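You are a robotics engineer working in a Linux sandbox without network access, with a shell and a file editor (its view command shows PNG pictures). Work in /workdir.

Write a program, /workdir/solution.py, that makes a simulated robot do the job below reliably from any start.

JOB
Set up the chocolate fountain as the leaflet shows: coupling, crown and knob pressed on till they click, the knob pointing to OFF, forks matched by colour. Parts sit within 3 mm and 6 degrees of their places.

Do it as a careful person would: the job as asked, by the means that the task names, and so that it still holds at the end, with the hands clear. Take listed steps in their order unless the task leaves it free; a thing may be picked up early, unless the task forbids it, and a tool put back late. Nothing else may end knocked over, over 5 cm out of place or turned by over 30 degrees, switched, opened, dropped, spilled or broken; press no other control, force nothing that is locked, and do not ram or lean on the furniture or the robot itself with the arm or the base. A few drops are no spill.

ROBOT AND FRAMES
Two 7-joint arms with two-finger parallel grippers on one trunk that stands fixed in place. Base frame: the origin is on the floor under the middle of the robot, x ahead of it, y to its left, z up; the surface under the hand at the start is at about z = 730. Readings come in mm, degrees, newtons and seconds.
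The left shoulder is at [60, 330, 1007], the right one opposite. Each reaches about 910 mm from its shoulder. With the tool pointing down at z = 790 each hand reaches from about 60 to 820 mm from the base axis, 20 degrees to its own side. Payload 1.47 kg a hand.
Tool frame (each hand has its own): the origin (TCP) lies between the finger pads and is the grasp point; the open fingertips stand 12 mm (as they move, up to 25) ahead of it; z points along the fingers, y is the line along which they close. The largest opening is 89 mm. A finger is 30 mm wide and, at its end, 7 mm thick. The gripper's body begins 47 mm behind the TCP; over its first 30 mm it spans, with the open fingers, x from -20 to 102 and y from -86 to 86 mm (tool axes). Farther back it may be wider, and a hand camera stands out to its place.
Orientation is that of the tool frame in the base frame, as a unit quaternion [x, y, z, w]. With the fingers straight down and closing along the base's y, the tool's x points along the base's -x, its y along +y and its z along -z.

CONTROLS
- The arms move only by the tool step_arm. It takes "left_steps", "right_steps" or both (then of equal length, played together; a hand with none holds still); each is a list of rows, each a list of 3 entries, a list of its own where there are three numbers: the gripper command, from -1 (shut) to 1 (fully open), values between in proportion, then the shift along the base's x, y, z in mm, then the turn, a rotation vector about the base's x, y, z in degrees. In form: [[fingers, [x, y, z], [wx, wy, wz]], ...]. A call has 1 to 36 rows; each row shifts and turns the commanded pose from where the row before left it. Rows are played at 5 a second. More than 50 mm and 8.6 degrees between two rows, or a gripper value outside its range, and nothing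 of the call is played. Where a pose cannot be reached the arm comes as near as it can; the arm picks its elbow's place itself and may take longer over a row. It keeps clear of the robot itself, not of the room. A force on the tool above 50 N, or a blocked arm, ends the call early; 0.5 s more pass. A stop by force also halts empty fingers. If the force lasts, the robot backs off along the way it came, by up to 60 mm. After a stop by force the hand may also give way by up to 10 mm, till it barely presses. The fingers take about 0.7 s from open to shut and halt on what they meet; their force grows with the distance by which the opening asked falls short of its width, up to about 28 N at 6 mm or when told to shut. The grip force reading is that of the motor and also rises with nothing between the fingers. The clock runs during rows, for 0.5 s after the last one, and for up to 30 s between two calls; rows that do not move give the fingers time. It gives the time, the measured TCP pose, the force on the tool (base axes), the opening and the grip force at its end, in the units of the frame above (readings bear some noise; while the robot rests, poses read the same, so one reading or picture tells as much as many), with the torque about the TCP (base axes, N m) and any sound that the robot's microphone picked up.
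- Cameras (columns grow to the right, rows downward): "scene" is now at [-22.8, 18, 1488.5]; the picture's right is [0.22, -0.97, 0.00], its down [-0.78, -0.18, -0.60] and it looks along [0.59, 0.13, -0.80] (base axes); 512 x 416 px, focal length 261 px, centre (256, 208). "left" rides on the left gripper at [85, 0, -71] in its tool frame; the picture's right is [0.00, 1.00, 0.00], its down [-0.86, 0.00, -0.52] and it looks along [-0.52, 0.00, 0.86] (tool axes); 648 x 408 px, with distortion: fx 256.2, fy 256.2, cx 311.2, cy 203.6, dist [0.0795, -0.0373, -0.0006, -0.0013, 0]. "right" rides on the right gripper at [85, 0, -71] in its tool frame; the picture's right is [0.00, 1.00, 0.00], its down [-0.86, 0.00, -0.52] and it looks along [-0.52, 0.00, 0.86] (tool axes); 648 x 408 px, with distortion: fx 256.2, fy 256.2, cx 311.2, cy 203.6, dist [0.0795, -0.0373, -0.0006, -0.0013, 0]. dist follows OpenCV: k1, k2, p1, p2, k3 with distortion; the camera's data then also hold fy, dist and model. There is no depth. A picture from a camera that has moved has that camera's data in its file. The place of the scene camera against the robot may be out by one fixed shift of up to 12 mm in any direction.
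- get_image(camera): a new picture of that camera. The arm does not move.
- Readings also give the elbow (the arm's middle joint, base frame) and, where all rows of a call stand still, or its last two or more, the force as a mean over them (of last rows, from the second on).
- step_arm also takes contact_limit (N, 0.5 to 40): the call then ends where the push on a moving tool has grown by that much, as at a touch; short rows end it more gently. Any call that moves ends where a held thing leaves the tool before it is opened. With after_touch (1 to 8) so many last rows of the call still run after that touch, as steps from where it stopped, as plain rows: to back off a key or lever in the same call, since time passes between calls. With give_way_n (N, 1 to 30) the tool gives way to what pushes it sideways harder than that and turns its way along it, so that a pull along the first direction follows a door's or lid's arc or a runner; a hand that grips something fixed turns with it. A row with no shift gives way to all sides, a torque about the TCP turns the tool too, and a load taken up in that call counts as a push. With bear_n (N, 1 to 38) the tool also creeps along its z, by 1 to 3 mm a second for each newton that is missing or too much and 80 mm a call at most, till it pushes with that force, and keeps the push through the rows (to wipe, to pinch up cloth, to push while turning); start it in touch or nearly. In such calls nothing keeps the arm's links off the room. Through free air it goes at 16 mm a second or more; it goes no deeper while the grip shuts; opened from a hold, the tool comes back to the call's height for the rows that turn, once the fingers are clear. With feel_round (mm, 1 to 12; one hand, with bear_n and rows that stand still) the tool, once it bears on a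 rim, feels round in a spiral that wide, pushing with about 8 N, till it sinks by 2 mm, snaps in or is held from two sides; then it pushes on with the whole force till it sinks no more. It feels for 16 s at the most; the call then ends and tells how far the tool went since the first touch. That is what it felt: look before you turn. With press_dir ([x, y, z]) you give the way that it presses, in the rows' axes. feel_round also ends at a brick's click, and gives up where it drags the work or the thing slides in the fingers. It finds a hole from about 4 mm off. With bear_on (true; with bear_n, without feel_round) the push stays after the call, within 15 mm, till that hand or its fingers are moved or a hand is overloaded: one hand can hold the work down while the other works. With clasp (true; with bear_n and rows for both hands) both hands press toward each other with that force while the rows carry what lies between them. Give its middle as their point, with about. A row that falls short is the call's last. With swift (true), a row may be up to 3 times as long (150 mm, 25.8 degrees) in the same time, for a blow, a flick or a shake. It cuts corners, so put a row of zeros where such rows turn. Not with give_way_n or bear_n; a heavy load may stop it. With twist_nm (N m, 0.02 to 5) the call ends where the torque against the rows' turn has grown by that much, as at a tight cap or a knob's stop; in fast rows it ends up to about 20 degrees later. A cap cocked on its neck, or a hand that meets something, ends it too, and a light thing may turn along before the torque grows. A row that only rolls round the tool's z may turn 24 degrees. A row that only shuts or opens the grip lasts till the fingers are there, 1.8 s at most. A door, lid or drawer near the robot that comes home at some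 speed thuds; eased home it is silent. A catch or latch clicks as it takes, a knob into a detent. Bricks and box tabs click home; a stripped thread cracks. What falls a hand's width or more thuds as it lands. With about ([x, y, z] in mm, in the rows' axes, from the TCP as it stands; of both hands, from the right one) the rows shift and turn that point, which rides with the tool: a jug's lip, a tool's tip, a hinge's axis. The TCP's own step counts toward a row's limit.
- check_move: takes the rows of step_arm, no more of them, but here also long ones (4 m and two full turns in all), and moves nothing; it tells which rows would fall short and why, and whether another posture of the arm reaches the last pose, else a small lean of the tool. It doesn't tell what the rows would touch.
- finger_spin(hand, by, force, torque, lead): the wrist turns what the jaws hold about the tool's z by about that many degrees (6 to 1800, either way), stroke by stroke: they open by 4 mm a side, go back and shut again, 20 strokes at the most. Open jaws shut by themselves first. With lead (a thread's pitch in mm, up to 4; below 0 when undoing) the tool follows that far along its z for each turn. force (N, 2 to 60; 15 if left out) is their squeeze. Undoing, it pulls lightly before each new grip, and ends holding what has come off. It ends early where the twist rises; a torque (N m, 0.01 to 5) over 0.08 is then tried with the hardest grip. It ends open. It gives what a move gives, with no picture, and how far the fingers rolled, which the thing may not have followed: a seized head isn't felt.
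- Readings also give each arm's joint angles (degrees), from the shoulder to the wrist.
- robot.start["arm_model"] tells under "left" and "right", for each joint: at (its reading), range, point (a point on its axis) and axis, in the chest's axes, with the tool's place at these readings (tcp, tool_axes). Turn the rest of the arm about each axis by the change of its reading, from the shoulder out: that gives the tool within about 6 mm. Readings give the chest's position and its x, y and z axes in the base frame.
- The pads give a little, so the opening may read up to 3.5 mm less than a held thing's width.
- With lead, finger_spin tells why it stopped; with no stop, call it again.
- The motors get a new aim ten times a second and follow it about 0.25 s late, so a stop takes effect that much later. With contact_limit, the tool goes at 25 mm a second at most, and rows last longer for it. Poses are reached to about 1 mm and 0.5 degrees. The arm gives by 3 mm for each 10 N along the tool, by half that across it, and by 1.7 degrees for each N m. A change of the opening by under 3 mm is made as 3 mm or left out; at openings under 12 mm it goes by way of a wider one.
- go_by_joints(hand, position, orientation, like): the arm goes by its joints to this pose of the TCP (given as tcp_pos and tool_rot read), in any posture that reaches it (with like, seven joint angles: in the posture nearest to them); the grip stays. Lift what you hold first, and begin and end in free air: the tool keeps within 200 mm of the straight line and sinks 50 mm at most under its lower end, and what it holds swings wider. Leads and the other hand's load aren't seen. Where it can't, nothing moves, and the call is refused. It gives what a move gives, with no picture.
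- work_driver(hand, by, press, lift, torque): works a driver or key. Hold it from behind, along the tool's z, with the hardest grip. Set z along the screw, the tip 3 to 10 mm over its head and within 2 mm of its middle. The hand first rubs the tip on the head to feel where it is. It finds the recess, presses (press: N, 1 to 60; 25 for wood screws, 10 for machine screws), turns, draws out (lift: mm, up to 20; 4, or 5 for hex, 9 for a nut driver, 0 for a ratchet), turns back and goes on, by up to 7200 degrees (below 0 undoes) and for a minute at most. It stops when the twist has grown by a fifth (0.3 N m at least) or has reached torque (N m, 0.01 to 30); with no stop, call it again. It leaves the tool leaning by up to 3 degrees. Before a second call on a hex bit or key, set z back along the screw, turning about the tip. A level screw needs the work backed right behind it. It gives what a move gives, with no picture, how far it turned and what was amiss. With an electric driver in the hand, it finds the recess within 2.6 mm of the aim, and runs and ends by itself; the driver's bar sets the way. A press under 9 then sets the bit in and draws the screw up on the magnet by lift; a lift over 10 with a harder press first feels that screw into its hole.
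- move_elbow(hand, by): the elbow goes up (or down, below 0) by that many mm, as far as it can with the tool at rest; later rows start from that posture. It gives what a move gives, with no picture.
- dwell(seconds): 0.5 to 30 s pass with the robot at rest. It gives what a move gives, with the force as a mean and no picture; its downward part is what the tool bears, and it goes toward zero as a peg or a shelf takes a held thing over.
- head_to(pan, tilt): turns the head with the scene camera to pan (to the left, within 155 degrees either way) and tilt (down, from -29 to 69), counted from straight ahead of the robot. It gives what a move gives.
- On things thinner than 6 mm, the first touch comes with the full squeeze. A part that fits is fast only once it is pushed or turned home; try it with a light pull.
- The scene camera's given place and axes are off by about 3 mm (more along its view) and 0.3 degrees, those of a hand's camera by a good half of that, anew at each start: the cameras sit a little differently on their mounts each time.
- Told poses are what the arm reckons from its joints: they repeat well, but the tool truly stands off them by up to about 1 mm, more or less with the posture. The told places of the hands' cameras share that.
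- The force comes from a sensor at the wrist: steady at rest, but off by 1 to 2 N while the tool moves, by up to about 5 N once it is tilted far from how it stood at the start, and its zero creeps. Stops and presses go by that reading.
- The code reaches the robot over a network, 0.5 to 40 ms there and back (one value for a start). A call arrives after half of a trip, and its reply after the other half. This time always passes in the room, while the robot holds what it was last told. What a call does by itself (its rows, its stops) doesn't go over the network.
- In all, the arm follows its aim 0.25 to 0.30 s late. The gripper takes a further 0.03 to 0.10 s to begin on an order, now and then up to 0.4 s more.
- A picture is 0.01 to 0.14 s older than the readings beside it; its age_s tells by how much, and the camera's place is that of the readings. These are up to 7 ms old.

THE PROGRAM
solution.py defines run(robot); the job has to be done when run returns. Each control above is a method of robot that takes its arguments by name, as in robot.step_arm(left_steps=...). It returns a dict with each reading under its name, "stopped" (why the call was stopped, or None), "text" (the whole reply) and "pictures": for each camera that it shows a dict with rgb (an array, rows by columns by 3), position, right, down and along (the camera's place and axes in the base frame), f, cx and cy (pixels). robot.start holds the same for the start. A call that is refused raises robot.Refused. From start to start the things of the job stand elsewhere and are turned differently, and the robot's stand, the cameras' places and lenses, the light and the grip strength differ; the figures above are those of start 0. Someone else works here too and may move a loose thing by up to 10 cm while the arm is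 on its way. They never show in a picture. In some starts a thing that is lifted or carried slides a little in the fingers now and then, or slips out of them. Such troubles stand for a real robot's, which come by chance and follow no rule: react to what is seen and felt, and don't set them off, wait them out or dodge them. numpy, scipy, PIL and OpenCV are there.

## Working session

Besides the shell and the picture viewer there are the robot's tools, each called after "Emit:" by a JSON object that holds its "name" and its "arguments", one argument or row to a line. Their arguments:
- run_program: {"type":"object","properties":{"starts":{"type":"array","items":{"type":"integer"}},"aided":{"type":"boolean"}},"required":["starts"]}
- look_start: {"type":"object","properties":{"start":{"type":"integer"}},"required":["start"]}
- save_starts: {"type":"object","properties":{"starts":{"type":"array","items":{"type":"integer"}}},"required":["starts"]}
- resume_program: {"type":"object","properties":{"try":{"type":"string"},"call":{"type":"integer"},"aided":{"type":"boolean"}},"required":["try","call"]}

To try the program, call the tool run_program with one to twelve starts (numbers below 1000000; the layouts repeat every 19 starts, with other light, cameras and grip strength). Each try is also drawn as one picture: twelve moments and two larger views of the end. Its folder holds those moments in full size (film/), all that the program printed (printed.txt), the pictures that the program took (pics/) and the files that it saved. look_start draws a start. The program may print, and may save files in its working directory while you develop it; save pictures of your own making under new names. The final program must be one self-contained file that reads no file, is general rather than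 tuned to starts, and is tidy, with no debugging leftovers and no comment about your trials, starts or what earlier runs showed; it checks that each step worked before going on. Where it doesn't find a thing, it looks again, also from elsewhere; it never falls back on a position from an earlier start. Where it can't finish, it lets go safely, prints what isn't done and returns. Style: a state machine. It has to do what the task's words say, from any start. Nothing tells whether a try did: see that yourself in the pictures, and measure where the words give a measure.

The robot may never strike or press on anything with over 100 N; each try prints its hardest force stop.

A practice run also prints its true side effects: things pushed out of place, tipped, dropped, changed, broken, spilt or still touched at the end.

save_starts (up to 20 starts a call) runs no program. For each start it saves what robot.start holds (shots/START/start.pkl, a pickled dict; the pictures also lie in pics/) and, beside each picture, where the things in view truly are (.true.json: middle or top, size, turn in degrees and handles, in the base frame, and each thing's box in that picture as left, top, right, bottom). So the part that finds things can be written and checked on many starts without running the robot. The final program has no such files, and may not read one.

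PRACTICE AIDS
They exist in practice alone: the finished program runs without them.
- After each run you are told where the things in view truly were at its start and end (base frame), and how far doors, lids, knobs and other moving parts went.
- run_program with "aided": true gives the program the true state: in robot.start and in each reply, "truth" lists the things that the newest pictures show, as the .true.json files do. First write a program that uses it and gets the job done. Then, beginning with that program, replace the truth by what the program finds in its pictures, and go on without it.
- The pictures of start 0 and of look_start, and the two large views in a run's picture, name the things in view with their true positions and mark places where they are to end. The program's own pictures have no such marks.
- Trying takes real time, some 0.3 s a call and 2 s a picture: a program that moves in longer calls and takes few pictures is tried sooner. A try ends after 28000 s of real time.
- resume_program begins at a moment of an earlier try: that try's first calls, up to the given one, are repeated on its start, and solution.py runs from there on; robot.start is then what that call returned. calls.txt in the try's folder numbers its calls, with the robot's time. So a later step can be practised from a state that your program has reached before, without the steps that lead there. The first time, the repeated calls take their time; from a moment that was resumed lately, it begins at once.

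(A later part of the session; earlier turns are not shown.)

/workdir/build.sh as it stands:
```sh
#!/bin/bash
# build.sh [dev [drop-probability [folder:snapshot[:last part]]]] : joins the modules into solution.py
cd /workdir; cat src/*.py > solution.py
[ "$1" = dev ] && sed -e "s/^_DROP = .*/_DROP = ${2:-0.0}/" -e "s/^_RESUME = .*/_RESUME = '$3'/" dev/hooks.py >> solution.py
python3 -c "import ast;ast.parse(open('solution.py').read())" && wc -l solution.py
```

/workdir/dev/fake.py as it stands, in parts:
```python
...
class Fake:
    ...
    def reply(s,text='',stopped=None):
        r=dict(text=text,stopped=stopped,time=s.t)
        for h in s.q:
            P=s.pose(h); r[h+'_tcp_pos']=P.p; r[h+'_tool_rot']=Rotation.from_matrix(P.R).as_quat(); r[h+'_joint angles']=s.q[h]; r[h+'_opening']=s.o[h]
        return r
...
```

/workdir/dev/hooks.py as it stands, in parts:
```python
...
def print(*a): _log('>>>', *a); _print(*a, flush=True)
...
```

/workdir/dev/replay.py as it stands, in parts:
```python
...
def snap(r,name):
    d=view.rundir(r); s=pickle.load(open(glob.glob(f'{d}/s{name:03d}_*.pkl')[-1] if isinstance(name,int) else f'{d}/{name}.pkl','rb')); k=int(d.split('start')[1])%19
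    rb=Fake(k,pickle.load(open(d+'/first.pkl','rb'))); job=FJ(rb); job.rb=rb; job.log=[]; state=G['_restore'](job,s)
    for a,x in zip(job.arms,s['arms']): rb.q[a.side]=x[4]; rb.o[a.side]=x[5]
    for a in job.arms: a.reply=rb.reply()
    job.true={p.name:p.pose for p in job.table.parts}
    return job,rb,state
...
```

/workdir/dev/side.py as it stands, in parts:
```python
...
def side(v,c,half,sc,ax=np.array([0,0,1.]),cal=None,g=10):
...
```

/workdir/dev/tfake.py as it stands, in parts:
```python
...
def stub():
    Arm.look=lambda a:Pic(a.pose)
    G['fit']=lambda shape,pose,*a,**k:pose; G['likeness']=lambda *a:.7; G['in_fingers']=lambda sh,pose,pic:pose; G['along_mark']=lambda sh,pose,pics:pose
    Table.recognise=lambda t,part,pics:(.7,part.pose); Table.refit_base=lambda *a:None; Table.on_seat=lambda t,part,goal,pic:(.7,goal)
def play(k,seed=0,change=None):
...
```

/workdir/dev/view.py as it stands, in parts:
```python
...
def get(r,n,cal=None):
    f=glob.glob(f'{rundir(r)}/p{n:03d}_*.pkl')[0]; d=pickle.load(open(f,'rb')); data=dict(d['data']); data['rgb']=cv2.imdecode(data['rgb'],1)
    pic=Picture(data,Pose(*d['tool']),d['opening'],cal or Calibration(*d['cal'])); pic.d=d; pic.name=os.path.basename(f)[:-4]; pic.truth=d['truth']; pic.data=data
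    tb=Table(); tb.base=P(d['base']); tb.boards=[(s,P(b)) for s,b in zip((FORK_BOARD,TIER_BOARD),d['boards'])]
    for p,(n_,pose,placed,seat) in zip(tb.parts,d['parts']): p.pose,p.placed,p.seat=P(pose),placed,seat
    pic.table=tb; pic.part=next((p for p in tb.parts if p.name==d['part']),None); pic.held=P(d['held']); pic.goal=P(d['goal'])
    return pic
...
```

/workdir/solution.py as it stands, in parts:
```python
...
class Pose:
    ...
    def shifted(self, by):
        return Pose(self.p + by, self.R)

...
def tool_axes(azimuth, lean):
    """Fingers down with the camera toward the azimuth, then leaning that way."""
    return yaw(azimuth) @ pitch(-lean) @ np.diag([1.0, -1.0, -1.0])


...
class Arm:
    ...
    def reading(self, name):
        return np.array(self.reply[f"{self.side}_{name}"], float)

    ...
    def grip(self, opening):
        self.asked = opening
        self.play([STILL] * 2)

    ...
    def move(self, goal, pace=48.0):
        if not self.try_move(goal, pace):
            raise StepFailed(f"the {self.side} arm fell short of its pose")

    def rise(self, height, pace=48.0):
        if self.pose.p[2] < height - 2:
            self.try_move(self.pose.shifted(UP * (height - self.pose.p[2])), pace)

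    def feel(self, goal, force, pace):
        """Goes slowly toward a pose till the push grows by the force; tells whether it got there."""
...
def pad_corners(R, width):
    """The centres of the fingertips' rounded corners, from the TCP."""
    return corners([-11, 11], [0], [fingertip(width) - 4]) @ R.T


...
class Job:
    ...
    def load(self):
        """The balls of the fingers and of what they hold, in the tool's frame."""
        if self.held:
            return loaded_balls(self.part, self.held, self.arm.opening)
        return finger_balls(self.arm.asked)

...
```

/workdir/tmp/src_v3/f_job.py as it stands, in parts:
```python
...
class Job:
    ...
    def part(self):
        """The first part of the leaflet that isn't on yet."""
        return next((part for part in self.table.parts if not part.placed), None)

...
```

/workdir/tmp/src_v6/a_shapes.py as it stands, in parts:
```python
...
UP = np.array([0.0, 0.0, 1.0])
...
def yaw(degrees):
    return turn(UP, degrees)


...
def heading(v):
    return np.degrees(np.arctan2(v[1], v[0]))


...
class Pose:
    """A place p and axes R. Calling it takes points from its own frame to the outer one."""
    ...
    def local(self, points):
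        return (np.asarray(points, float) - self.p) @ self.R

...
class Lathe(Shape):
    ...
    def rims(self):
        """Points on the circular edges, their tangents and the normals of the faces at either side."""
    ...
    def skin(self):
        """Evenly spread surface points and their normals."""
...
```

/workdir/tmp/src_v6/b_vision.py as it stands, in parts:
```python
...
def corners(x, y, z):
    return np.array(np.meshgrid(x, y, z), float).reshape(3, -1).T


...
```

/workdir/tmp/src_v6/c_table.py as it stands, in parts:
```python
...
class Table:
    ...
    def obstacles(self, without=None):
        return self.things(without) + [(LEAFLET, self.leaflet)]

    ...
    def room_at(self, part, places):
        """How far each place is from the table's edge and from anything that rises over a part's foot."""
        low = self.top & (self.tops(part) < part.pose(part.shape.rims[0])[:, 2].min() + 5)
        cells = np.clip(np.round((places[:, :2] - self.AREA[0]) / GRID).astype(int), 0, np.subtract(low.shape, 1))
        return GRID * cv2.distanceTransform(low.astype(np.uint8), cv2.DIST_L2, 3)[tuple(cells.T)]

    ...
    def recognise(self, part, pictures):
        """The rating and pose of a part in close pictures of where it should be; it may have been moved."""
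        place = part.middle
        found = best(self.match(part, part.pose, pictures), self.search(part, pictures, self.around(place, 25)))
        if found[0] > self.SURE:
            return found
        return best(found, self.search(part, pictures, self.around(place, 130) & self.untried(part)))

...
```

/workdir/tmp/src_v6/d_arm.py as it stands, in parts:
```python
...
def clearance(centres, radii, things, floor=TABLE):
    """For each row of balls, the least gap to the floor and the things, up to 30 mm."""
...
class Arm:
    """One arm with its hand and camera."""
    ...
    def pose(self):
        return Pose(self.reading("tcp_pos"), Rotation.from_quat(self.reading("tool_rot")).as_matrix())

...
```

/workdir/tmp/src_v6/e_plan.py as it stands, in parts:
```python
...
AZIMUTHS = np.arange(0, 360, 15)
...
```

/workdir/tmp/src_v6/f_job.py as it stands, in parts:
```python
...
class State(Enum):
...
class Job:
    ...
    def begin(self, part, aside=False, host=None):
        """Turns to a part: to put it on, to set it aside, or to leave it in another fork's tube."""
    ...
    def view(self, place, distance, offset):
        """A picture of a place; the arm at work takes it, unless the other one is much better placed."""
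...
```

```bash
cd /workdir/dev; cat tfake.py; cat fake.py | head -120
```

```text
# runs the whole job on the kinematic stand-in, with the vision replaced by the layout
import core
from fake import *
def layout(k,rng=None):
    T=json.load(open(f'/workdir/shots/{k}/pics/000_scene.true.json'))['things']; by=lambda n:[t for t in T if t['name']==n]
    tb=Table(); b=by('fountain base')[0]; R=yaw(b['yaw']+90); tb.base=Pose(np.r_[b['centre'][:2],TABLE]+R@[22.5,0,0],R)
    au=np.array(by('fountain auger')[0]['centre']); F=sorted(by('fondue fork'),key=lambda t:t['centre'][1]); dy=np.mean([f['centre'][1] for f in F]) if len(F)==4 else au[1]+710
    tb.boards=[(FORK_BOARD,Pose([au[0],dy,TABLE])),(TIER_BOARD,Pose([au[0],au[1]+95,TABLE]))]
    tb.top[:]=(tb.grid[...,0]>au[0]-190)&(tb.grid[...,1]>au[1]-260)&(tb.grid[...,1]<dy+300)&(tb.grid[...,0]<au[0]+400)
    for p in tb.parts:
        if p.shape is FORK:
            j=['green','red','blue','yellow'].index(p.colour); p.pose=Pose([au[0]+130,dy-84+56*j,740],pitch(2)); p.seat=(*dict(red=TUBES[0],yellow=TUBES[1],green=TUBES[2],blue=TUBES[3])[p.colour],20); continue
        t=by(NAME.get(p.name,p.name)); 
        if not t: t=[dict(centre=[au[0]-150,au[1]-100,740],tilt=0,yaw=0)]; print('(no',p.name,')')
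        t=t[0]; c=np.array(t['centre'],float); az=rng.uniform(0,360) if rng else t['yaw']
        if t['tilt']>60: R=yaw(az)@pitch(min(p.shape.lying_tilts,key=lambda a:abs(a-t['tilt'])))
        elif t['tilt']>3:
            n=min(tb.boards,key=lambda b:np.linalg.norm(b[1].p-c)); d=(c-n[1].p)[:2]/n[0].members[0][0].half[:2]; d=np.sign(d)*(np.abs(d)==np.abs(d).max()); R=yaw(heading(d))@pitch(t['tilt'])@yaw(az)
        else: R=yaw(az)
        p.pose=p.shape.resting(c,R,TABLE if 3<t['tilt']<=60 else tb.floor(c[None])[0])
    return tb
def shuffle(tb,rng):
    for p in tb.parts:
        if p.shape is FORK or p.name in('auger',) or 3<p.pose.tilt<60: continue
        for _ in range(20):
            c=p.pose(p.shape.middle)+yaw(rng.uniform(0,360))[0]*rng.uniform(30,100); rs=p.shape.reach if p.pose.tilt>60 else p.shape.radius
            fl=tb.floor(c+corners([-rs,rs],[-rs,rs],[0])); i,j=((c[:2]-tb.AREA[0])/GRID).astype(int)
            if np.ptp(fl) or fl[0]>745 or not tb.top[i-8,j]: continue
            P=p.shape.resting(c,yaw(rng.uniform(0,360))@p.pose.R,fl[0]); pts=P(p.shape.rims[0])+UP*2
            if min(s.distance(q.local(pts)).min() for s,q in tb.obstacles(p) if s not in(TIER_BOARD,FORK_BOARD))>12 and c[0]<tb.boards[0][1].p[0]+110-rs or c[1]<tb.boards[1][1].p[1]-150 and p.name=='tower': p.pose=P; break
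class FJ(Job):
    def survey(s):
        s.use(None)
        for arm in s.arms: arm.grip(OPEN); arm.rise(1070); arm.swing_home([arm.home],[])
        for p in s.table.parts: p.pose=p.pose or s.true[p.name]
        return State.FIND
    def search(s): s.part.pose=s.true[s.part.name]; return State.FIND
    def take(s):
        s.rb.width=0; g=Arm.grip
        def grip(a,o): s.rb.width=s.plan.grasp.width-1 if o==0 else 0; g(a,o)
        Arm.grip=grip; s.log+=[f'{s.part.name[:3]}:{s.plan.arm.side[0]}{s.plan.cost:.0f}'+('' if s.goal else '*')+('ASIDE' if s.aside else 'PARK' if s.part.host else '')]*int(s.plan.cost>7 or s.aside or bool(s.part.host))
        try: return super().take()
        finally: Arm.grip=g
    def let_go(s):
        s.rb.width=0; super().let_go(); s.true[s.part.name]=s.part.pose
class Pic:
    def __init__(s,tool): s.tool=tool
G=core.__dict__
def stub():
    Arm.look=lambda a:Pic(a.pose)
    G['fit']=lambda shape,pose,*a,**k:pose; G['likeness']=lambda *a:.7; G['in_fingers']=lambda sh,pose,pic:pose; G['along_mark']=lambda sh,pose,pics:pose
    Table.recognise=lambda t,part,pics:(.7,part.pose); Table.refit_base=lambda *a:None; Table.on_seat=lambda t,part,goal,pic:(.7,goal)
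def play(k,seed=0,change=None):
    rb=Fake(k); job=FJ(rb); job.rb=rb; job.table=layout(k,np.random.default_rng(seed) if seed else None); job.log=[]
    job.begin(job.table.parts[0])
    if change: change(job)
    elif seed: shuffle(job.table,np.random.default_rng(seed+100*k))
    job.true={p.name:p.pose for p in job.table.parts}; G['print']=lambda *a:job.log.append('<'+' '.join(a)+'>')
    low=[99,'']
    def watch(h,P,q):
        th=job.table.obstacles(job.part); j=rb.ch[h].forward(q[None])[0][0]; fa=(j[3]+np.linspace(0,1,5)[:,None]*(j[5]-j[3]))[None]
        r=min(clearance(*placed_balls([P],BODY),th)[0],clearance(fa,np.full((1,5),60.),th)[0])
        if r<low[0]: low[:]=r,job.part and job.part.name
    rb.watch=watch; t0=time.time(); job.run(); del G['print']
    print(k,seed,f'{rb.t:.0f}s sw{rb.swings} short{rb.short} gap{low[0]:.0f}@{low[1]} real{time.time()-t0:.0f}',' '.join(job.log).replace('<The fountain is set up.>','OK'),flush=True)
if __name__=='__main__':
    stub()
    for a in sys.argv[1:]: play(*map(int,a.split(':')))
# kinematic stand-in for the robot: tests the planning and motion logic offline
from core import *
NAME={'knob':'control knob','coupling':'drive coupling','basin':'fountain basin','auger':'fountain auger','tower':'fountain tower','crown':'fountain crown','raspberries':'cup of raspberries','marshmallows':'cup of marshmallows'}
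class Fake:
    class Refused(Exception): pass
    def __init__(s,k,start=None):
        s.start=start or dict(pickle.load(open(f'/workdir/shots/{k}/start.pkl','rb'))); s.t=0; s.swings=0; s.short=0
        chest=Pose(s.start['chest position'],np.array(s.start['chest axes']).T); s.q={}; s.ch={}; s.o={}
        for h in ('left','right'):
            s.ch[h]=Chain(s.start['arm_model'][h],chest,Pose(s.start[h+'_tcp_pos'],Rotation.from_quat(s.start[h+'_tool_rot']).as_matrix())); s.q[h]=np.array(s.start[h+'_joint angles'],float); s.o[h]=89.
        s.width=0; s.watch=None
    def pose(s,h,q=None):
        _,_,p,R=s.ch[h].forward((s.q[h] if q is None else q)[None]); return Pose(p[0],R[0])
    def reply(s,text='',stopped=None):
        r=dict(text=text,stopped=stopped,time=s.t)
        for h in s.q:
            P=s.pose(h); r[h+'_tcp_pos']=P.p; r[h+'_tool_rot']=Rotation.from_matrix(P.R).as_quat(); r[h+'_joint angles']=s.q[h]; r[h+'_opening']=s.o[h]
        return r
    def sim(s,h,rows,watch=None):
        q=s.q[h].copy(); P=s.pose(h); ch=s.ch[h]; ok=True
        for f,sh,sp in rows:
            N=Pose(P.p+sh,Rotation.from_rotvec(sp,degrees=True).as_matrix()@P.R)
            for X in steps_along([P,N])[1:]+[N]:
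                q=np.clip(q+ch.change(q[None],X)[0],*ch.limits.T)
            P=N; A=s.pose(h,q)
            if watch: watch(h,A,q)
            if np.linalg.norm(A.p-P.p)>4 or degrees_apart(A,P)>2.5: ok=False
        return q,ok
    def step_arm(s,left_steps=None,right_steps=None,**o):
        h='left' if left_steps else 'right'; rows=left_steps or right_steps
        assert 1<=len(rows)<=36 and all(np.linalg.norm(r[1])<=50 and np.linalg.norm(r[2])<=8.6 and -1<=r[0]<=1 for r in rows),rows
        s.q[h],ok=s.sim(h,rows,s.watch); s.t+=len(rows)/5+.5; s.short+=not ok
        s.o[h]=max((rows[-1][0]+1)*44.5,s.width)
        return s.reply('heard: snap' if o.get('contact_limit',0)>13 else '')
    def check_move(s,left_steps=None,right_steps=None):
        h='left' if left_steps else 'right'; rows=left_steps or right_steps
        assert len(rows)<=36
        return dict(text='every row is in reach' if s.sim(h,rows)[1] else 'would fall short')
    def go_by_joints(s,hand,position,orientation,like):
        q=np.array(like,float)+np.random.default_rng(s.swings).normal(0,2,7); P=Pose(position,Rotation.from_quat(orientation).as_matrix())
        for _ in range(5): q=q+s.ch[hand].change(q[None],P)[0]
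        s.q[hand]=q; s.swings+=1; s.t+=3; return s.reply()
def set_arm(job,rb,h,q):
    rb.q[h]=np.array(q,float); a=job.arms[h=='right']; a.reply=rb.reply(); return a
def why(ch,q,way,things):
    track=[q[None]]
    for pose in steps_along(way): track.append(track[-1]+ch.change(track[-1],pose))
    track=np.array(track)[:,0]; sp=np.abs(np.diff(track,axis=0)); m=np.minimum(track-ch.limits[:,0],ch.limits[:,1]-track)
    j=ch.forward(track)[0]; e,w=j[:,3],j[:,5]; fa=e[:,None]+np.linspace(0,1,5)[:,None]*(w-e)[:,None]; room=clearance(fa,np.full(fa.shape[:2],60.),things)
    return f'n{len(track)} speed {sp.max():.0f}@{sp.max(1).argmax()} j{sp.max(0).argmax()+1} margin {m.min():.0f}@{m.min(1).argmin()} j{m.min(0).argmin()+1} room {room.min():.0f}@{room.argmin()} cost {ch.effort(q[None],way,things)[0]:.1f}'
```

```bash
cd /workdir/dev; cat > tcup.py <<'E'
from tfake import *
stub()
def only_from(name):
    def change(job):
        t=job.table
        for p in t.parts:
            if p.name==name: job.begin(p); break
            p.pose=t.base@Pose(p.seat); p.placed=True
        nxt=job.next_part
        job.next_part=lambda: State.DONE if job.part.name=='marshmallows' and job.part.placed else nxt()
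        tm=Arm.try_move; job.path=[]
        def try_move(a,goal,pace=48.):
            t0=job.rb.t; s=job.held and (a.pose@job.held).p; r=TM(a,goal,pace)
            if job.held: job.log.append((f'\n   {job.part.name[:3]} {a.side[0]} ' +str(t.base.local(s).round().astype(int)) if job.last!=job.part else '')+f'>{t.base.local((a.pose@job.held).p).round().astype(int)}{job.rb.t-t0:.0f}s'); job.last=job.part
            return r
        job.last=None; Arm.try_move=try_move
    return change
TM=Arm.try_move
for k in eval(sys.argv[1]): play(k,0,only_from('raspberries'))
E
OMP_NUM_THREADS=1 timeout 550 python3 tcup.py "range(19)" | tr -s ' ' | cut -c1-220
```

```text
0 0 112s sw6 short0 gap18@raspberries real4 
 ras l [-192 431 7]>[-192 431 35]2s >[-192 431 50]1s >[-114 117 48]4s >[-114 117 45]1s >[-62 113 45]1s >[-62 113 40]1s 
 mar r [-217 176 6]>[-217 176 34]2s >[-217 176 79]1s >[ -75 -164 77]4s >[ -75 -164 45]1s >[ -62 -113 45]1s >[ -62 -113 40]1s <Not done: green fork, blue fork, yellow fork, red fork>
1 0 93s sw3 short0 gap19@raspberries real3 
 ras l [-59 410 10]>[-59 410 38]2s >[-112 127 45]4s >[-62 113 45]1s >[-62 113 40]1s 
 mar l [173 433 6]>[173 433 34]2s >[173 433 229]2s >[-114 -121 227]7s >[-114 -121 45]2s >[ -62 -113 45]1s >[ -62 -113 40]1s <Not done: green fork, blue fork, yellow fork, red fork>
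2 0 98s sw7 short0 gap23@raspberries real3 
 ras l [-59 466 0]>[-59 466 28]2s >[-59 466 43]1s >[-114 113 45]4s >[-62 113 45]1s >[-62 113 40]1s 
 mar r [-191 205 8]>[-191 205 36]2s >[-191 205 66]1s >[-100 -149 63]4s >[-100 -149 45]1s >[ -62 -113 45]1s >[ -62 -113 40]1s <Not done: green fork, blue fork, yellow fork, red fork>
3 0 105s sw6 short0 gap26@raspberries real3 
 ras l [-172 422 10]>[-172 422 38]2s >[-112 127 45]4s >[-62 113 45]1s >[-62 113 40]1s 
 mar r [-250 254 0]>[-250 254 28]2s >[-250 254 58]1s >[ -88 -159 58]5s >[ -88 -159 45]1s >[ -62 -113 45]1s >[ -62 -113 40]1s <Not done: green fork, blue fork, yellow fork, red fork>
4 0 85s sw3 short0 gap24@raspberries real8 
 ras l [ 67 474 0]>[ 67 474 28]2s >[ 67 474 43]1s >[-62 166 45]4s >[-62 113 45]1s >[-62 113 40]1s 
 mar l [-123 389 9]>[-123 389 37]2s >[-123 389 187]2s >[-68 -61 185]5s >[-68 -61 120]1s >[ -62 -113 120]1s >[ -62 -113 45]2s >[ -62 -113 40]1s <Not done: green fork, blue fork, yellow fork, red fork>
5 0 97s sw6 short0 gap23@marshmallows real3 
 ras l [-198 426 6]>[-198 426 34]2s >[-107 140 45]4s >[-62 113 45]1s >[-62 113 40]1s 
 mar l [-91 427 10]>[-91 427 38]2s >[-91 427 218]2s >[ -62 -113 218]6s >[ -62 -113 45]2s >[ -62 -113 40]1s <Not done: green fork, blue fork, yellow fork, red fork>
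6 0 109s sw6 short1 gap30@raspberries real3 
 ras l [ 51 464 0]>[ 51 464 28]2s >[ 51 464 73]1s >[-112 127 73]4s >[-112 127 45]1s >[-62 113 45]1s >[-62 113 40]1s 
 mar r [-218 268 6]>[-218 268 34]2s >[-218 268 79]1s >[ -85 -160 77]5s >[ -85 -160 45]1s >[ -62 -113 45]1s >[ -62 -113 40]1s <Not done: green fork, blue fork, yellow fork, red fork>
7 0 104s sw6 short1 gap20@raspberries real4 
 ras l [-153 336 10]>[-153 336 38]2s >[-88 159 45]2s >[-62 113 45]1s >[-62 113 40]1s 
 mar l [ 5 442 6]>[ 5 442 34]2s >[ 5 442 154]2s >[-114 -115 153]6s >[-114 -115 45]2s >[ -62 -113 45]1s >[ -62 -113 40]1s <Not done: green fork, blue fork, yellow fork, red fork>
8 0 104s sw5 short0 gap14@raspberries real3 
 ras l [117 402 0]>[117 402 28]2s >[117 402 163]2s >[-112 127 163]4s >[-112 127 45]2s >[-62 113 45]1s >[-62 113 40]1s 
 mar r [-239 148 6]>[-239 148 34]2s >[-239 148 49]1s >[ -72 -165 48]4s >[ -72 -165 45]1s >[ -62 -113 45]1s >[ -62 -113 40]1s <Not done: green fork, blue fork, yellow fork, red fork>
9 0 129s sw3 short0 gap22@marshmallows real7 yel:l0PARK 
 yel l [ 26 395 10]>[ 26 395 72]2s >[ 26 395 162]2s >[-18 122 162]3s >[-18 122 97]1s >[ 12 130 97]1s >[ 12 130 92]1s 
 ras l [ 90 398 0]>[ 90 398 28]2s >[ 90 398 163]2s >[-107 140 163]4s >[-107 140 45]2s >[-62 113 45]1s >[-62 113 40]1s 
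 mar l [-262 256 6]>[-262 256 34]2s >[-262 256 49]1s >[-114 -111 47]4s >[-114 -111 45]1s >[ -62 -113 45]1s >[ -62 -113 40]1s <Not done: green fork, blue fork, yellow fork, red fork>
10 0 126s sw8 short0 gap26@raspberries real4 
 ras l [-158 417 10]>[-158 417 38]2s >[-158 417 83]1s >[-107 140 83]3s >[-107 140 45]1s >[-62 113 45]1s >[-62 113 40]1s 
 mar r [-177 331 6]>[-177 331 34]2s >[-177 331 124]2s >[ -89 -158 123]5s >[ -89 -158 45]2s >[ -62 -113 45]1s >[ -62 -113 40]1s <Not done: green fork, blue fork, yellow fork, red fork>
11 0 104s sw6 short0 gap23@marshmallows real2 
 ras l [107 464 0]>[107 464 28]1s >[107 464 73]1s >[-107 140 73]4s >[-107 140 45]1s >[-62 113 45]1s >[-62 113 40]1s 
 mar l [-65 458 0]>[-65 458 28]2s >[-65 458 133]2s >[-114 -113 133]6s >[-114 -113 45]2s >[ -62 -113 45]1s >[ -62 -113 40]1s <Not done: green fork, blue fork, yellow fork, red fork>
12 0 77s sw3 short0 gap22@raspberries real3 
 ras l [-15 471 0]>[-15 471 28]2s >[-15 471 58]1s >[-114 113 58]4s >[-114 113 45]1s >[-62 113 45]1s >[-62 113 40]1s 
 mar l [-166 212 10]>[-166 212 38]2s >[-166 212 83]1s >[-112 -127 83]4s >[-112 -127 45]1s >[ -62 -113 45]1s >[ -62 -113 40]1s <Not done: green fork, blue fork, yellow fork, red fork>
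13 0 87s sw5 short0 gap23@marshmallows real3 
 ras l [ 31 417 10]>[ 31 417 38]2s >[-114 113 45]4s >[-62 113 45]1s >[-62 113 40]1s 
 mar l [-197 352 0]>[-197 352 28]2s >[-197 352 148]2s >[ -62 -113 148]5s >[ -62 -113 45]2s >[ -62 -113 40]1s <Not done: green fork, blue fork, yellow fork, red fork>
14 0 73s sw3 short0 gap19@marshmallows real3 
 ras l [-43 428 10]>[-43 428 38]2s >[-114 113 45]4s >[-62 113 45]1s >[-62 113 40]1s 
 mar l [-199 250 10]>[-199 250 38]2s >[-199 250 68]1s >[-112 -127 68]4s >[-112 -127 45]1s >[ -62 -113 45]1s >[ -62 -113 40]1s <Not done: green fork, blue fork, yellow fork, red fork>
15 0 101s sw5 short0 gap28@raspberries real4 
 ras l [-32 456 0]>[-32 456 28]2s >[-32 456 43]1s >[-75 164 45]4s >[-62 113 45]1s >[-62 113 40]1s 
 mar r [-185 237 7]>[-185 237 35]2s >[-185 237 125]2s >[ -81 -162 123]4s >[ -81 -162 45]2s >[ -62 -113 45]1s >[ -62 -113 40]1s <Not done: green fork, blue fork, yellow fork, red fork>
16 0 99s sw5 short1 gap19@raspberries real4 
 ras l [-194 449 0]>[-194 449 28]2s >[-194 449 43]1s >[-112 127 45]4s >[-62 113 45]1s >[-62 113 40]1s 
 mar r [-249 255 10]>[-249 255 38]2s >[-249 255 68]1s >[ -90 -157 65]5s >[ -90 -157 45]1s >[ -62 -113 45]1s >[ -62 -113 40]1s <Not done: green fork, blue fork, yellow fork, red fork>
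17 0 89s sw5 short0 gap19@raspberries real3 
 ras l [-109 288 10]>[-109 288 38]2s >[-112 127 45]2s >[-62 113 45]1s >[-62 113 40]1s 
 mar l [ 48 414 10]>[ 48 414 38]2s >[ 48 414 188]2s >[-114 -113 188]6s >[-114 -113 45]2s >[ -62 -113 45]1s >[ -62 -113 40]1s <Not done: green fork, blue fork, yellow fork, red fork>
18 0 92s sw4 short0 gap17@raspberries real7 
 ras l [-153 374 10]>[-153 374 38]2s >[-153 374 83]1s >[-62 166 83]3s >[-62 166 45]1s >[-62 113 45]1s >[-62 113 40]1s 
 mar l [-147 296 10]>[-147 296 38]2s >[-147 296 173]2s >[ -62 -113 173]5s >[ -62 -113 45]2s >[ -62 -113 40]1s <Not done: green fork, blue fork, yellow fork, red fork>
```

```bash
cd /workdir/dev; cat > t1.py <<'E'
from replay import *
job,rb,state=snap('017_202',704); t=job.table; part=job.part
ps=[view.get('017_202',k) for k in range(156,160)]; r,part.pose=t.recognise(part,ps); print(r,t.base.local(part.pose([[0,0,0],[0,0,121]])).ravel())
print('board', t.base.local(t.boards[0][1](corners([-155,155],[-125],[0]))), t.base.p, heading(t.base.R[:,0]))
shape, things = part.shape, t.obstacles(part)
points, lengths = part.pose(np.vstack([shape.rims[0], shape.skin[0]])), np.arange(0, 161, 10)
ways = np.array([yaw(heading(part.pose.axis) + a)[:, 0] for a in AZIMUTHS])
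shifts = (ways[:, None] * lengths[:, None]).reshape(-1, 3)
gaps = clearance(points + shifts[:, None], np.zeros((len(shifts), len(points))), things).reshape(len(ways), -1)
rooms = t.room_at(part, part.pose(UP * np.mean(part.bands[0][:2])) + shifts).reshape(len(ways), -1)
for k in (0,1,11,12,13): print(k, gaps[k].round(), rooms[k].round())
E
OMP_NUM_THREADS=1 timeout 550 python3 t1.py; python3 view.py 017_202 f 2 156 158
```

```text
0.49708518933101725 [ 70.01 155.34   3.53 -50.93 154.42   7.51]
board [[-212.42  169.41   -0.69]
 [  96.39  196.57    0.04]] [592.31 158.22 730.09] -5.079158913820052
0 [-2. -2. -2. -2. -2. -2. -2. -2. -2. -2. -2.  0.  0.  0.  0.  0.  0.] [ 4.  4.  8.  8.  4.  4.  4.  8.  5.  9. 16. 23. 19. 19. 19. 19. 19.]
1 [ -2.  -4.  -7.  -9. -10. -10. -10. -10. -10. -10. -10.  -7.  -7.  -6.  -6.  -6.  -5.] [ 4.  4.  0.  0.  0.  0.  0.  0.  0.  0. 11. 19. 31. 38. 50. 57. 57.]
11 [ -2.  -4.  -7.  -9. -10. -10. -10. -15. -22. -28. -33. -38. -44. -45. -45. -45. -46.] [ 4.  4.  4.  0.  0.  0.  0.  0.  0.  0.  0.  9. 19. 23. 11.  4.  0.]
12 [ -2.  -1.  -1.  -1.  -1.  -3. -11. -18. -25. -30. -36. -42. -45. -45. -45. -45. -46.] [ 4.  5.  8.  8.  4.  4.  8.  8.  8.  4.  5. 13. 23. 15.  4.  0.  0.]
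13 [ -2.   0.   0.   0.   0.  -2. -10. -18. -24. -30. -35. -41. -45. -45. -45. -45. -45.] [ 4.  9. 11. 15. 15. 15. 19. 19. 15. 15. 11. 11.  8.  9.  8.  0.  0.]
```

View /workdir/tmp/a.png

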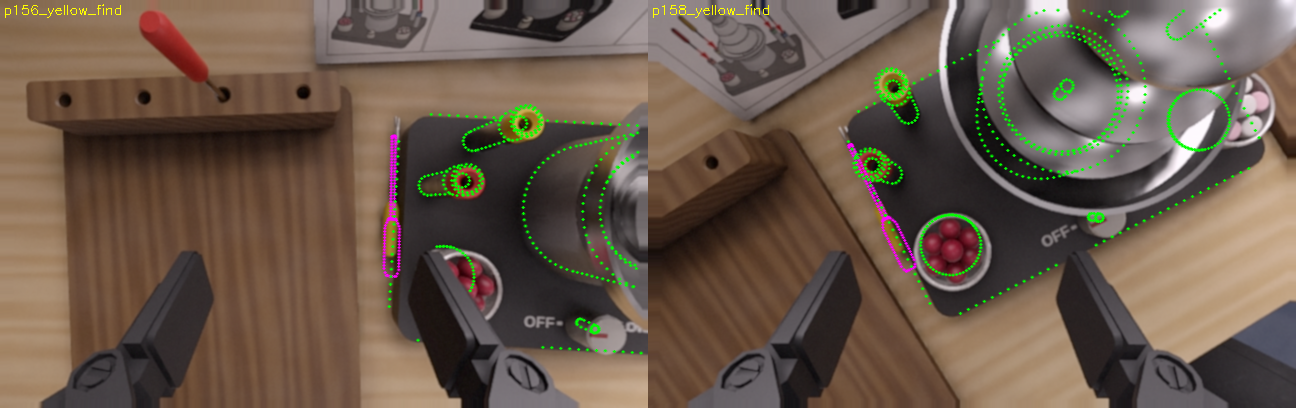

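```bash
cd /workdir/runs/018_start202; ls | head -30; cat printed.txt | head -40; cat calls.txt | tail -22 | cut -c1-200; ls ../../tmp/*.py | head -50
```

```text
calls.txt
film
film.png
pics
printed.txt
solution.py
above [-25.  159.9  61.2] [-0.1 -0.1 -0.2] None [(array([ 11. , 155.4,   5. ]), 88)]
touch [-24.6 159.3  36.6] [ 0.  -0.2  0. ] stopped in row 18 (left hand): the force on the tool changed by as much as was asked; the commanded pose now lies on the row's line, as far along as the tool got [(array([ 11. , 155.4,   6. ]), 89)]
drag [-54.3 159.6  36.5] [ 2.9 -0.5  4.5] None [(array([ 11. , 155.4,   6. ]), 90)]
drag [-84.8 160.5  36.4] [ 1.7 -0.4  1.5] None [(array([ 11. , 155.4,   5. ]), 88)]
drag [-116.4  161.1   34.6] [ 0.   0.1 -0.1] None [(array([ 11. , 155.4,   5. ]), 88)]
up [-115.4  160.7  120.7] [ 0.  -0.2 -0.4] None [(array([ 11. , 155.4,   5. ]), 88)]
664 1029.1 s get_image
665 1030.2 s step_arm
666 1032.1 s step_arm
667 1033.0 s step_arm
668 1033.0 s get_image
669 1035.0 s step_arm
670 1035.0 s get_image
671 1036.1 s dwell
672 1037.9 s step_arm
673 1039.2 s step_arm
674 1040.5 s step_arm
675 1040.5 s get_image
676 1044.6 s step_arm
677 1044.6 s get_image
678 1047.2 s step_arm
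679 1047.2 s get_image
680 1049.7 s step_arm
681 1049.7 s get_image
682 1052.3 s step_arm
683 1052.3 s get_image
684 1053.6 s step_arm
685 1053.6 s get_image
../../tmp/e1.py
../../tmp/e2.py
../../tmp/e3.py
../../tmp/ed.py
../../tmp/lib0.py
../../tmp/lib1.py
../../tmp/mont.py
../../tmp/pc.py
../../tmp/pm.py
```

```bash
cd /workdir/runs/018_start202; tail -42 solution.py
```

```text
        return State.FIND if part.pose else State.SURVEY if self.last_seen is None else State.SEARCH

    def finish(self):
        """Sets down what the hand still holds, clears the hands and tells what isn't done."""
        with suppress(StepFailed, self.robot.Refused):
            if self.holds():
                self.plan.goal = self.origin
                self.put_down()
        with suppress(StepFailed, self.robot.Refused):
            if self.holds():
                self.arm.feel(self.arm.pose.shifted(-UP * 300), 4, 4)
                self.let_go()
        with suppress(StepFailed, self.robot.Refused):
            self.held = None
            self.use(None)
        left = [part.name for part in self.table.parts if not part.placed]
        print("Not done: " + ", ".join(left) if left else "The fountain is set up.")


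def run(robot):
    Job(robot).run()

import pickle
def run(robot):
    first = pickle.load(open('/workdir/runs/017_start202/first.pkl', 'rb')); robot.start.setdefault('arm_model', first['arm_model'])
    keep = robot.start
    class R:
        start = first; Refused = robot.Refused
        def __getattr__(s, n): return getattr(robot, n)
    arm = Arm(R(), 'left'); arm.reply = robot.dwell(seconds=.5)
    base = Pose([592.3, 158.2, 730], yaw(-5.08))
    def tell(w):
        t = robot.get_image(camera='left')['truth']
        print(w, base.local(arm.pose.p).round(1), arm.reading('wrist_force'), arm.reply['stopped'], [(base.local(x['centre']).round(1), x['tilt']) for x in t if x['name'] == 'fondue fork' and x['tilt'] > 45])
    arm.grip(0)
    Rt = tool_axes(-5.08, 0)
    tool = Pose(base([-25, 159.5, 12]) + UP * fingertip(0), Rt)
    arm.move(tool.shifted(UP * 120)); arm.move(tool.shifted(UP * 25)); tell('above')
    arm.feel(tool.shifted(-UP * 5), 3, 1.6); tell('touch')
    for k in range(3):
        arm.play([(base.R @ [-3, 0, 0], np.zeros(3))] * 10, bear_n=4); tell('drag')
    arm.rise(850); tell('up')
```

```bash
cd /workdir; ./build.sh; cat >> solution.py <<'E'

import pickle
def run(robot):
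    first = pickle.load(open('/workdir/runs/017_start202/first.pkl', 'rb'))
    class R:
        start = first; Refused = robot.Refused
        def __getattr__(s, n): return getattr(robot, n)
    arm = Arm(R(), 'left'); arm.reply = robot.dwell(seconds=.5)
    base = Pose([592.3, 158.2, 730], yaw(-5.08))
    def tell(w):
        t = robot.get_image(camera='left')['truth']
        print(w, base.local(arm.pose.p).round(1), arm.reading('wrist_force'), (arm.reply['stopped'] or '')[:20], [(base.local(x['centre']).round(1), x['tilt']) for x in t if x['name'] == 'fondue fork' and x['tilt'] > 45])
    arm.grip(0)
    Rt = tool_axes(85, 10)
    ends = pad_corners(Rt, 0); low = ends[ends[:, 2].argmin()]
    tool = Pose(base([22, 156.5, 12.0]) - low, Rt)
    arm.move(tool.shifted(UP * 150)); arm.move(tool.shifted(UP * 25)); tell('above')
    arm.feel(tool, 3, 1.6); tell('down')
    for k in range(1, 4):
        ok = arm.feel(tool.shifted(base.R @ [-25 * k, 0, 0]), 5, 4); tell('push')
        if not ok: break
    arm.rise(880); tell('up')
E
```

```text
2157 solution.py
```

Emit:
{"name": "resume_program", "arguments": {
  "try": "017_start202",
  "call": 670,
  "aided": true
}}

```text
start 202: the program ran to its end; ended at 1051 s after 11 calls; force stops 0; side effects: none; picture: runs/019_start202/film.png
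truly, at the start (base frame, mm): fountain base middle [569.0, 159.0, 766.0], turned -95.0 degrees; fountain basin middle [576.0, 415.0, 759.0], turned -92.0 degrees; fountain auger middle [550.0, -240.0, 796.0], turned -90.0 degrees; fountain tower middle [825.0, -256.0, 753.0], turned 152.0 degrees; large tier middle [635.0, -90.0, 753.0], turned -90.0 degrees; middle tier middle [502.0, -80.0, 753.0], turned -90.0 degrees; small tier middle [450.0, -306.0, 749.0], turned -143.0 degrees; cup of raspberries middle [618.0, 628.0, 751.0], turned -2.0 degrees; cup of marshmallows middle [445.0, 383.0, 761.0], turned -104.0 degrees; fondue fork middle [679.0, 442.0, 801.0], turned -90.0 degrees; fondue fork middle [679.0, 554.0, 801.0], turned -90.0 degrees; fondue fork middle [679.0, 386.0, 801.0], turned -90.0 degrees; fondue fork middle [679.0, 498.0, 801.0], turned -90.0 degrees; drive coupling middle [396.0, 12.0, 740.0], turned 179.0 degrees; fountain crown middle [538.0, -165.0, 749.0], turned -90.0 degrees; control knob middle [382.0, -83.0, 744.0], turned -49.0 degrees
truly, at the end (base frame, mm): fountain base middle [569.0, 159.0, 766.0], turned -95.0 degrees; fountain basin middle [591.0, 157.0, 809.0], turned -97.0 degrees; large tier middle [590.0, 158.0, 840.0], turned -97.0 degrees; middle tier middle [591.0, 157.0, 868.0], turned -95.0 degrees; small tier middle [591.0, 157.0, 896.0], turned -161.0 degrees; cup of raspberries middle [538.0, 275.0, 760.0], turned -22.0 degrees; cup of marshmallows middle [520.0, 49.0, 760.0], turned -169.0 degrees; fondue fork middle [679.0, 442.0, 801.0], turned -90.0 degrees; fondue fork middle [610.0, 313.0, 735.0], turned 82.0 degrees; fondue fork middle [632.0, 56.0, 810.0], turned -68.0 degrees; fondue fork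 middle [594.0, 27.0, 811.0], turned -95.0 degrees; fountain crown middle [591.0, 157.0, 921.0], turned -95.0 degrees; control knob middle [498.0, 165.0, 759.0], turned -95.0 degrees; basin board middle [550.0, 470.0, 755.0], turned -90.0 degrees; fountain leaflet middle [822.0, 165.0, 863.0], turned -90.0 degrees; jar of coconut middle [455.0, -750.0, 763.0], turned -96.0 degrees
above [ 22.1 164.4  58.7] [-0.1  0.   0.4]  [(array([ 11. , 155.4,   5. ]), 88)]
down [ 22.4 163.6  34.5] [0.4 0.1 0.8]  [(array([ 11. , 155.4,   5. ]), 88)]
push [ -2.2 163.6  34.6] [-1.5  0.4  4. ] stopped in row 7 (le [(array([  3.9, 155.8,   5. ]), 88)]
up [ -0.9 163.7 148.7] [-0.1  0.2 -0.2]  [(array([  3.9, 155.8,   5. ]), 88)]
```

```bash
cd /workdir/runs; grep -H ">>>" 016*/log.txt 017_start{198,199,203,204,208}/log.txt | grep -v "END\|set up\|injected" | cut -c1-170; cd ../tmp; diff <(cat src_v5/f_job.py) ../src/f_job.py | head -120
```

```text
016_start20/log.txt:>>> knob: it slipped
016_start20/log.txt:>>> knob: it doesn't sit at its place
016_start21/log.txt:>>> tower: stopped in row 5 (right hand): the held thing left the tool; the commanded pose is now the measured one
016_start23/log.txt:>>> basin: stopped in row 4 (left hand): the held thing left the tool; the commanded pose is now the measured one
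016_start23/log.txt:>>> crown: it caught on the way down
016_start23/log.txt:>>> crown: it caught on the way down
017_start198/log.txt:>>> green fork: it doesn't sit at its place
017_start198/log.txt:>>> blue fork: no grasp leads to its place
017_start198/log.txt:>>> blue fork: stopped in row 8 (right hand): the held thing left the tool; the commanded pose is now the measured one
017_start204/log.txt:>>> tower: stopped in row 9 (right hand): the held thing left the tool; the commanded pose is now the measured one
017_start208/log.txt:>>> basin: stopped in row 4 (left hand): the held thing left the tool; the commanded pose is now the measured one
017_start208/log.txt:>>> large tier: stopped in row 7 (left hand): the held thing left the tool; the commanded pose is now the measured one
017_start208/log.txt:>>> large tier: stopped in row 5 (left hand): the held thing left the tool; the commanded pose is now the measured one
6a7
>     SHOVE = auto()
52c53
<         self.last_seen, self.slipped, self.clicked = None, False, False
---
>         self.last_seen, self.slipped, self.clicked = part.pose and part.middle, False, False
63c64
<         """Turns to the part that is in the way of this one."""
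---
>         """Turns to the loose part that is in the way of this one; if there is none, this one has to give way."""
67c68
<             raise StepFailed("no grasp leads to its place")
---
>             return State.SHOVE
108c109
<         return self.view(part.pose(part.shape.middle), part.shape.height / 2 + 165, offset)
---
>         return self.view(part.middle, part.shape.height / 2 + 165, offset)
161c162,163
<         if np.linalg.norm(pose.p - part.pose.p) > 5 or likeness(part, pose, [picture], others) < self.table.LIKELY:
---
>         rating = likeness(part, pose, [picture], others)
>         if np.linalg.norm(pose.p - part.pose.p) > 5 or rating < self.table.LIKELY:
169a172,173
>             if rating < self.table.PLAIN:
>                 part.lose(part.middle)
262c266
<         self.last_seen, upright = part.pose(part.shape.middle), part.pose.tilt < 10
---
>         place, upright = part.middle, part.pose.tilt < 10
267,270c271,273
<         moved = part.pose and np.linalg.norm(part.pose(part.shape.middle) - self.last_seen) > 30
<         if rating < (table.LIKELY if moved else table.PROBABLE):
<             part.ghosts.append(self.last_seen)
<             part.pose = None
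---
>         moved = part.pose and np.linalg.norm(part.middle - place) > 30
>         if rating < (table.LIKELY if moved else table.PROBABLE * 0.9 ** min(self.failures, 4)):
>             part.lose(place)
273a277
>         self.last_seen = part.middle if rating > table.SURE or self.last_seen is None else self.last_seen
281a286,303
>     def shove(self):
>         """Pushes a part that no grasp fits out into the open."""
>         part = self.part
>         plan = shove_plan(sorted(self.arms, key=lambda arm: arm is not self.arm), part, self.table)
>         if not plan:
>             raise StepFailed("no grasp leads to its place")
>         arm, start, end = plan
>         self.use(arm)
>         arm.grip(0)
>         above = free_to_open(start, UP, self.obstacles())
>         self.travel(above, [start, end])
>         if not arm.feel(start, 4, 4):
>             raise StepFailed("the fingers met something")
>         arm.feel(end, 5, 4)
>         part.pose = part.pose.shifted(arm.pose.p - start.p)
>         arm.rise(above.p[2])
>         return State.FIND
> 
379c401
<             if self.clicked or centred and abs(off[2]) < 4 and (not part.press or self.presses > 1):
---
>             if self.clicked or centred and abs(off[2]) < 4 and not part.press:
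413c435,437
<         return State.FIND if part.pose else State.SURVEY if self.last_seen is None else State.SEARCH
---
>         if part.pose:
>             return State.FIND
>         return State.SURVEY if self.last_seen is None or failed is not State.SURVEY and len(part.ghosts) % 2 else State.SEARCH
```

```bash
cd /workdir/runs; awk '/^FIND crown/{f=1} /^FIND raspb/{f=0} f' 016_start23/log.txt | sed -e "s/j\[[^]]*\]//" -e "s/stopped in row \([0-9]*\) (.* hand): TOUCH/T\1/" -e "s/'contact_limit'://" | tr -s ' ' | cut -c1-150 | grep -v "step [lr] {" | head -70
```

```text
FIND crown [#277 p73 520s real 1157s]
 search crown 0.57 [ 487.8 -165.4 748.6] t0.0 1s
 recognise crown 0.57 [ 487.8 -165.4 748.6] t0.0 1s
 [ 487.8 -165.4 748.6] t0.0 plan left c1.6 lean30 az-45>-42 short0.0
PICK crown [#281 p75 525s real 1166s]
 check_move every row is in reach
 [ 488.2 -165.8 748.8] t0.2 open 43.2 held [-10.6 0. 21.3] [ 28.8 0.1 -49.5]
CARRY crown [#288 p76 534s real 1177s]
 aim held [-10.9 -0.1 21. ] [ 29.9 0.1 -48.9] [450.7 190.7 954.3] t1.2 base[485.9 157.8 730.7] 3.1
 aim held [-11.1 0.1 20.8] [ 29.9 0.2 -48.9] [485.3 157.6 953.5] t0.2 base[485.8 157.8 730.3] 3.1
SEAT crown [#293 p78 542s real 1192s]
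 left 8.2
 left 8.2
 aim held [-11.5 0.2 20.6] [ 29.3 0.2 -49.2] [485.3 157.8 934.3] t0.9 base[485.9 157.8 730.4] 3.2
 left 7.4
 left 7.4
 aim held [-11.3 0.2 20.6] [ 29.4 0.3 -49.2] [487. 158.6 933.4] t0.2 base[486.2 158. 730.3] 3.1
 left 8.2
 left 8.2
 aim held [-11.2 0.2 20.6] [ 29.9 0.3 -48.9] [486.9 157.7 934.5] t0.7 base[486. 158.2 730.6] 3.1
 left 7.3
 left 7.3
 aim held [-10.9 0.2 20.7] [ 30.1 0.4 -48.7] [485.2 158.5 933. ] t0.4 base[485.9 158.1 730.1] 3.1
 left 7.1
 left 7.1
 aim held [-11.1 0.2 20.7] [ 29.6 0.4 -49. ] [485.2 159.3 932.4] t0.7 base[485.8 157.9 730.4] 3.1
 left 8.4
 left 8.4
 aim held [-11. 0.2 20.8] [ 30. 0.4 -48.8] [486.2 157. 934.3] t0.4 base[486.1 158. 730.4] 3.1
>>> crown: it caught on the way down
CARRY crown [#318 p84 567s real 1265s]
 aim held [-10.9 -0.1 20.8] [ 30.9 0.4 -48.2] [450.9 189.5 953.9] t1.1 base[485.9 158. 730.8] 3.1
 aim held [-11.8 0.2 20.4] [ 30.5 0.5 -48.5] [485.2 159. 954.2] t0.6 base[485.9 157.8 730.5] 3.1
SEAT crown [#322 p86 570s real 1274s]
 left 8.5
 left 8.5
 aim held [-11. 0.2 20.7] [ 30.8 0.4 -48.3] [486.2 157.3 934.5] t0.6 base[485.7 157.8 730.4] 3.1
 left 7.9
 left 7.9
 aim held [-11. 0.2 20.7] [ 30.8 0.5 -48.3] [485.5 158.1 934. ] t0.2 base[485.8 158. 730.4] 3.1
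 left 8.8
 left 8.8
 aim held [-11.3 0.1 20.6] [ 30.1 0.5 -48.8] [488.7 158.6 934.6] t0.8 base[486.1 158.1 730.5] 3.1
 left 6.7
 left 6.7
 aim held [-11.2 0.3 20.5] [ 30.6 0.6 -48.5] [483.4 158.5 932.9] t0.4 base[485.9 157.7 730.5] 3.0
 left 6.5
 left 6.5
 aim held [-11. 0.2 20.7] [ 30.4 0.6 -48.6] [485.8 160. 932.6] t0.5 base[485.9 158.2 730.5] 3.1
 left 8.6
 left 8.6
 aim held [-11. 0.2 20.6] [ 30.4 0.6 -48.5] [486.6 156.4 934.6] t0.3 base[486. 158.1 730.5] 3.1
>>> crown: it caught on the way down
CARRY crown [#347 p92 596s real 1338s]
 aim held [-11. -0. 20.6] [ 31.1 0.6 -48.1] [451.2 189.7 954.4] t1.1 base[485.7 157.9 730.7] 3.1
 aim held [-11.7 0.2 20.3] [ 30.9 0.6 -48.3] [484.4 158.6 953.3] t0.6 base[485.9 157.8 730.5] 3.1
SEAT crown [#351 p94 598s real 1345s]
 left 8.6
 left 8.6
 aim held [-11. 0.2 20.6] [ 30.9 0.6 -48.3] [486.6 157.5 934.9] t0.3 base[486. 157.7 730.4] 3.1
 left 6.6
 left 6.6
 aim held [-11. 0.4 20.6] [ 30.8 0.6 -48.3] [485.5 158.3 932.8] t0.4 base[485.6 157.7 730.5] 3.1
 left 1.9
CHECK crown [#365 p96 616s real 1396s]
 on_seat 0.55 off[-1. 1.8 -0.9] t1.7
 goal [486.1 158.7 921.1] t0.1 clicked True State.FIND []
```

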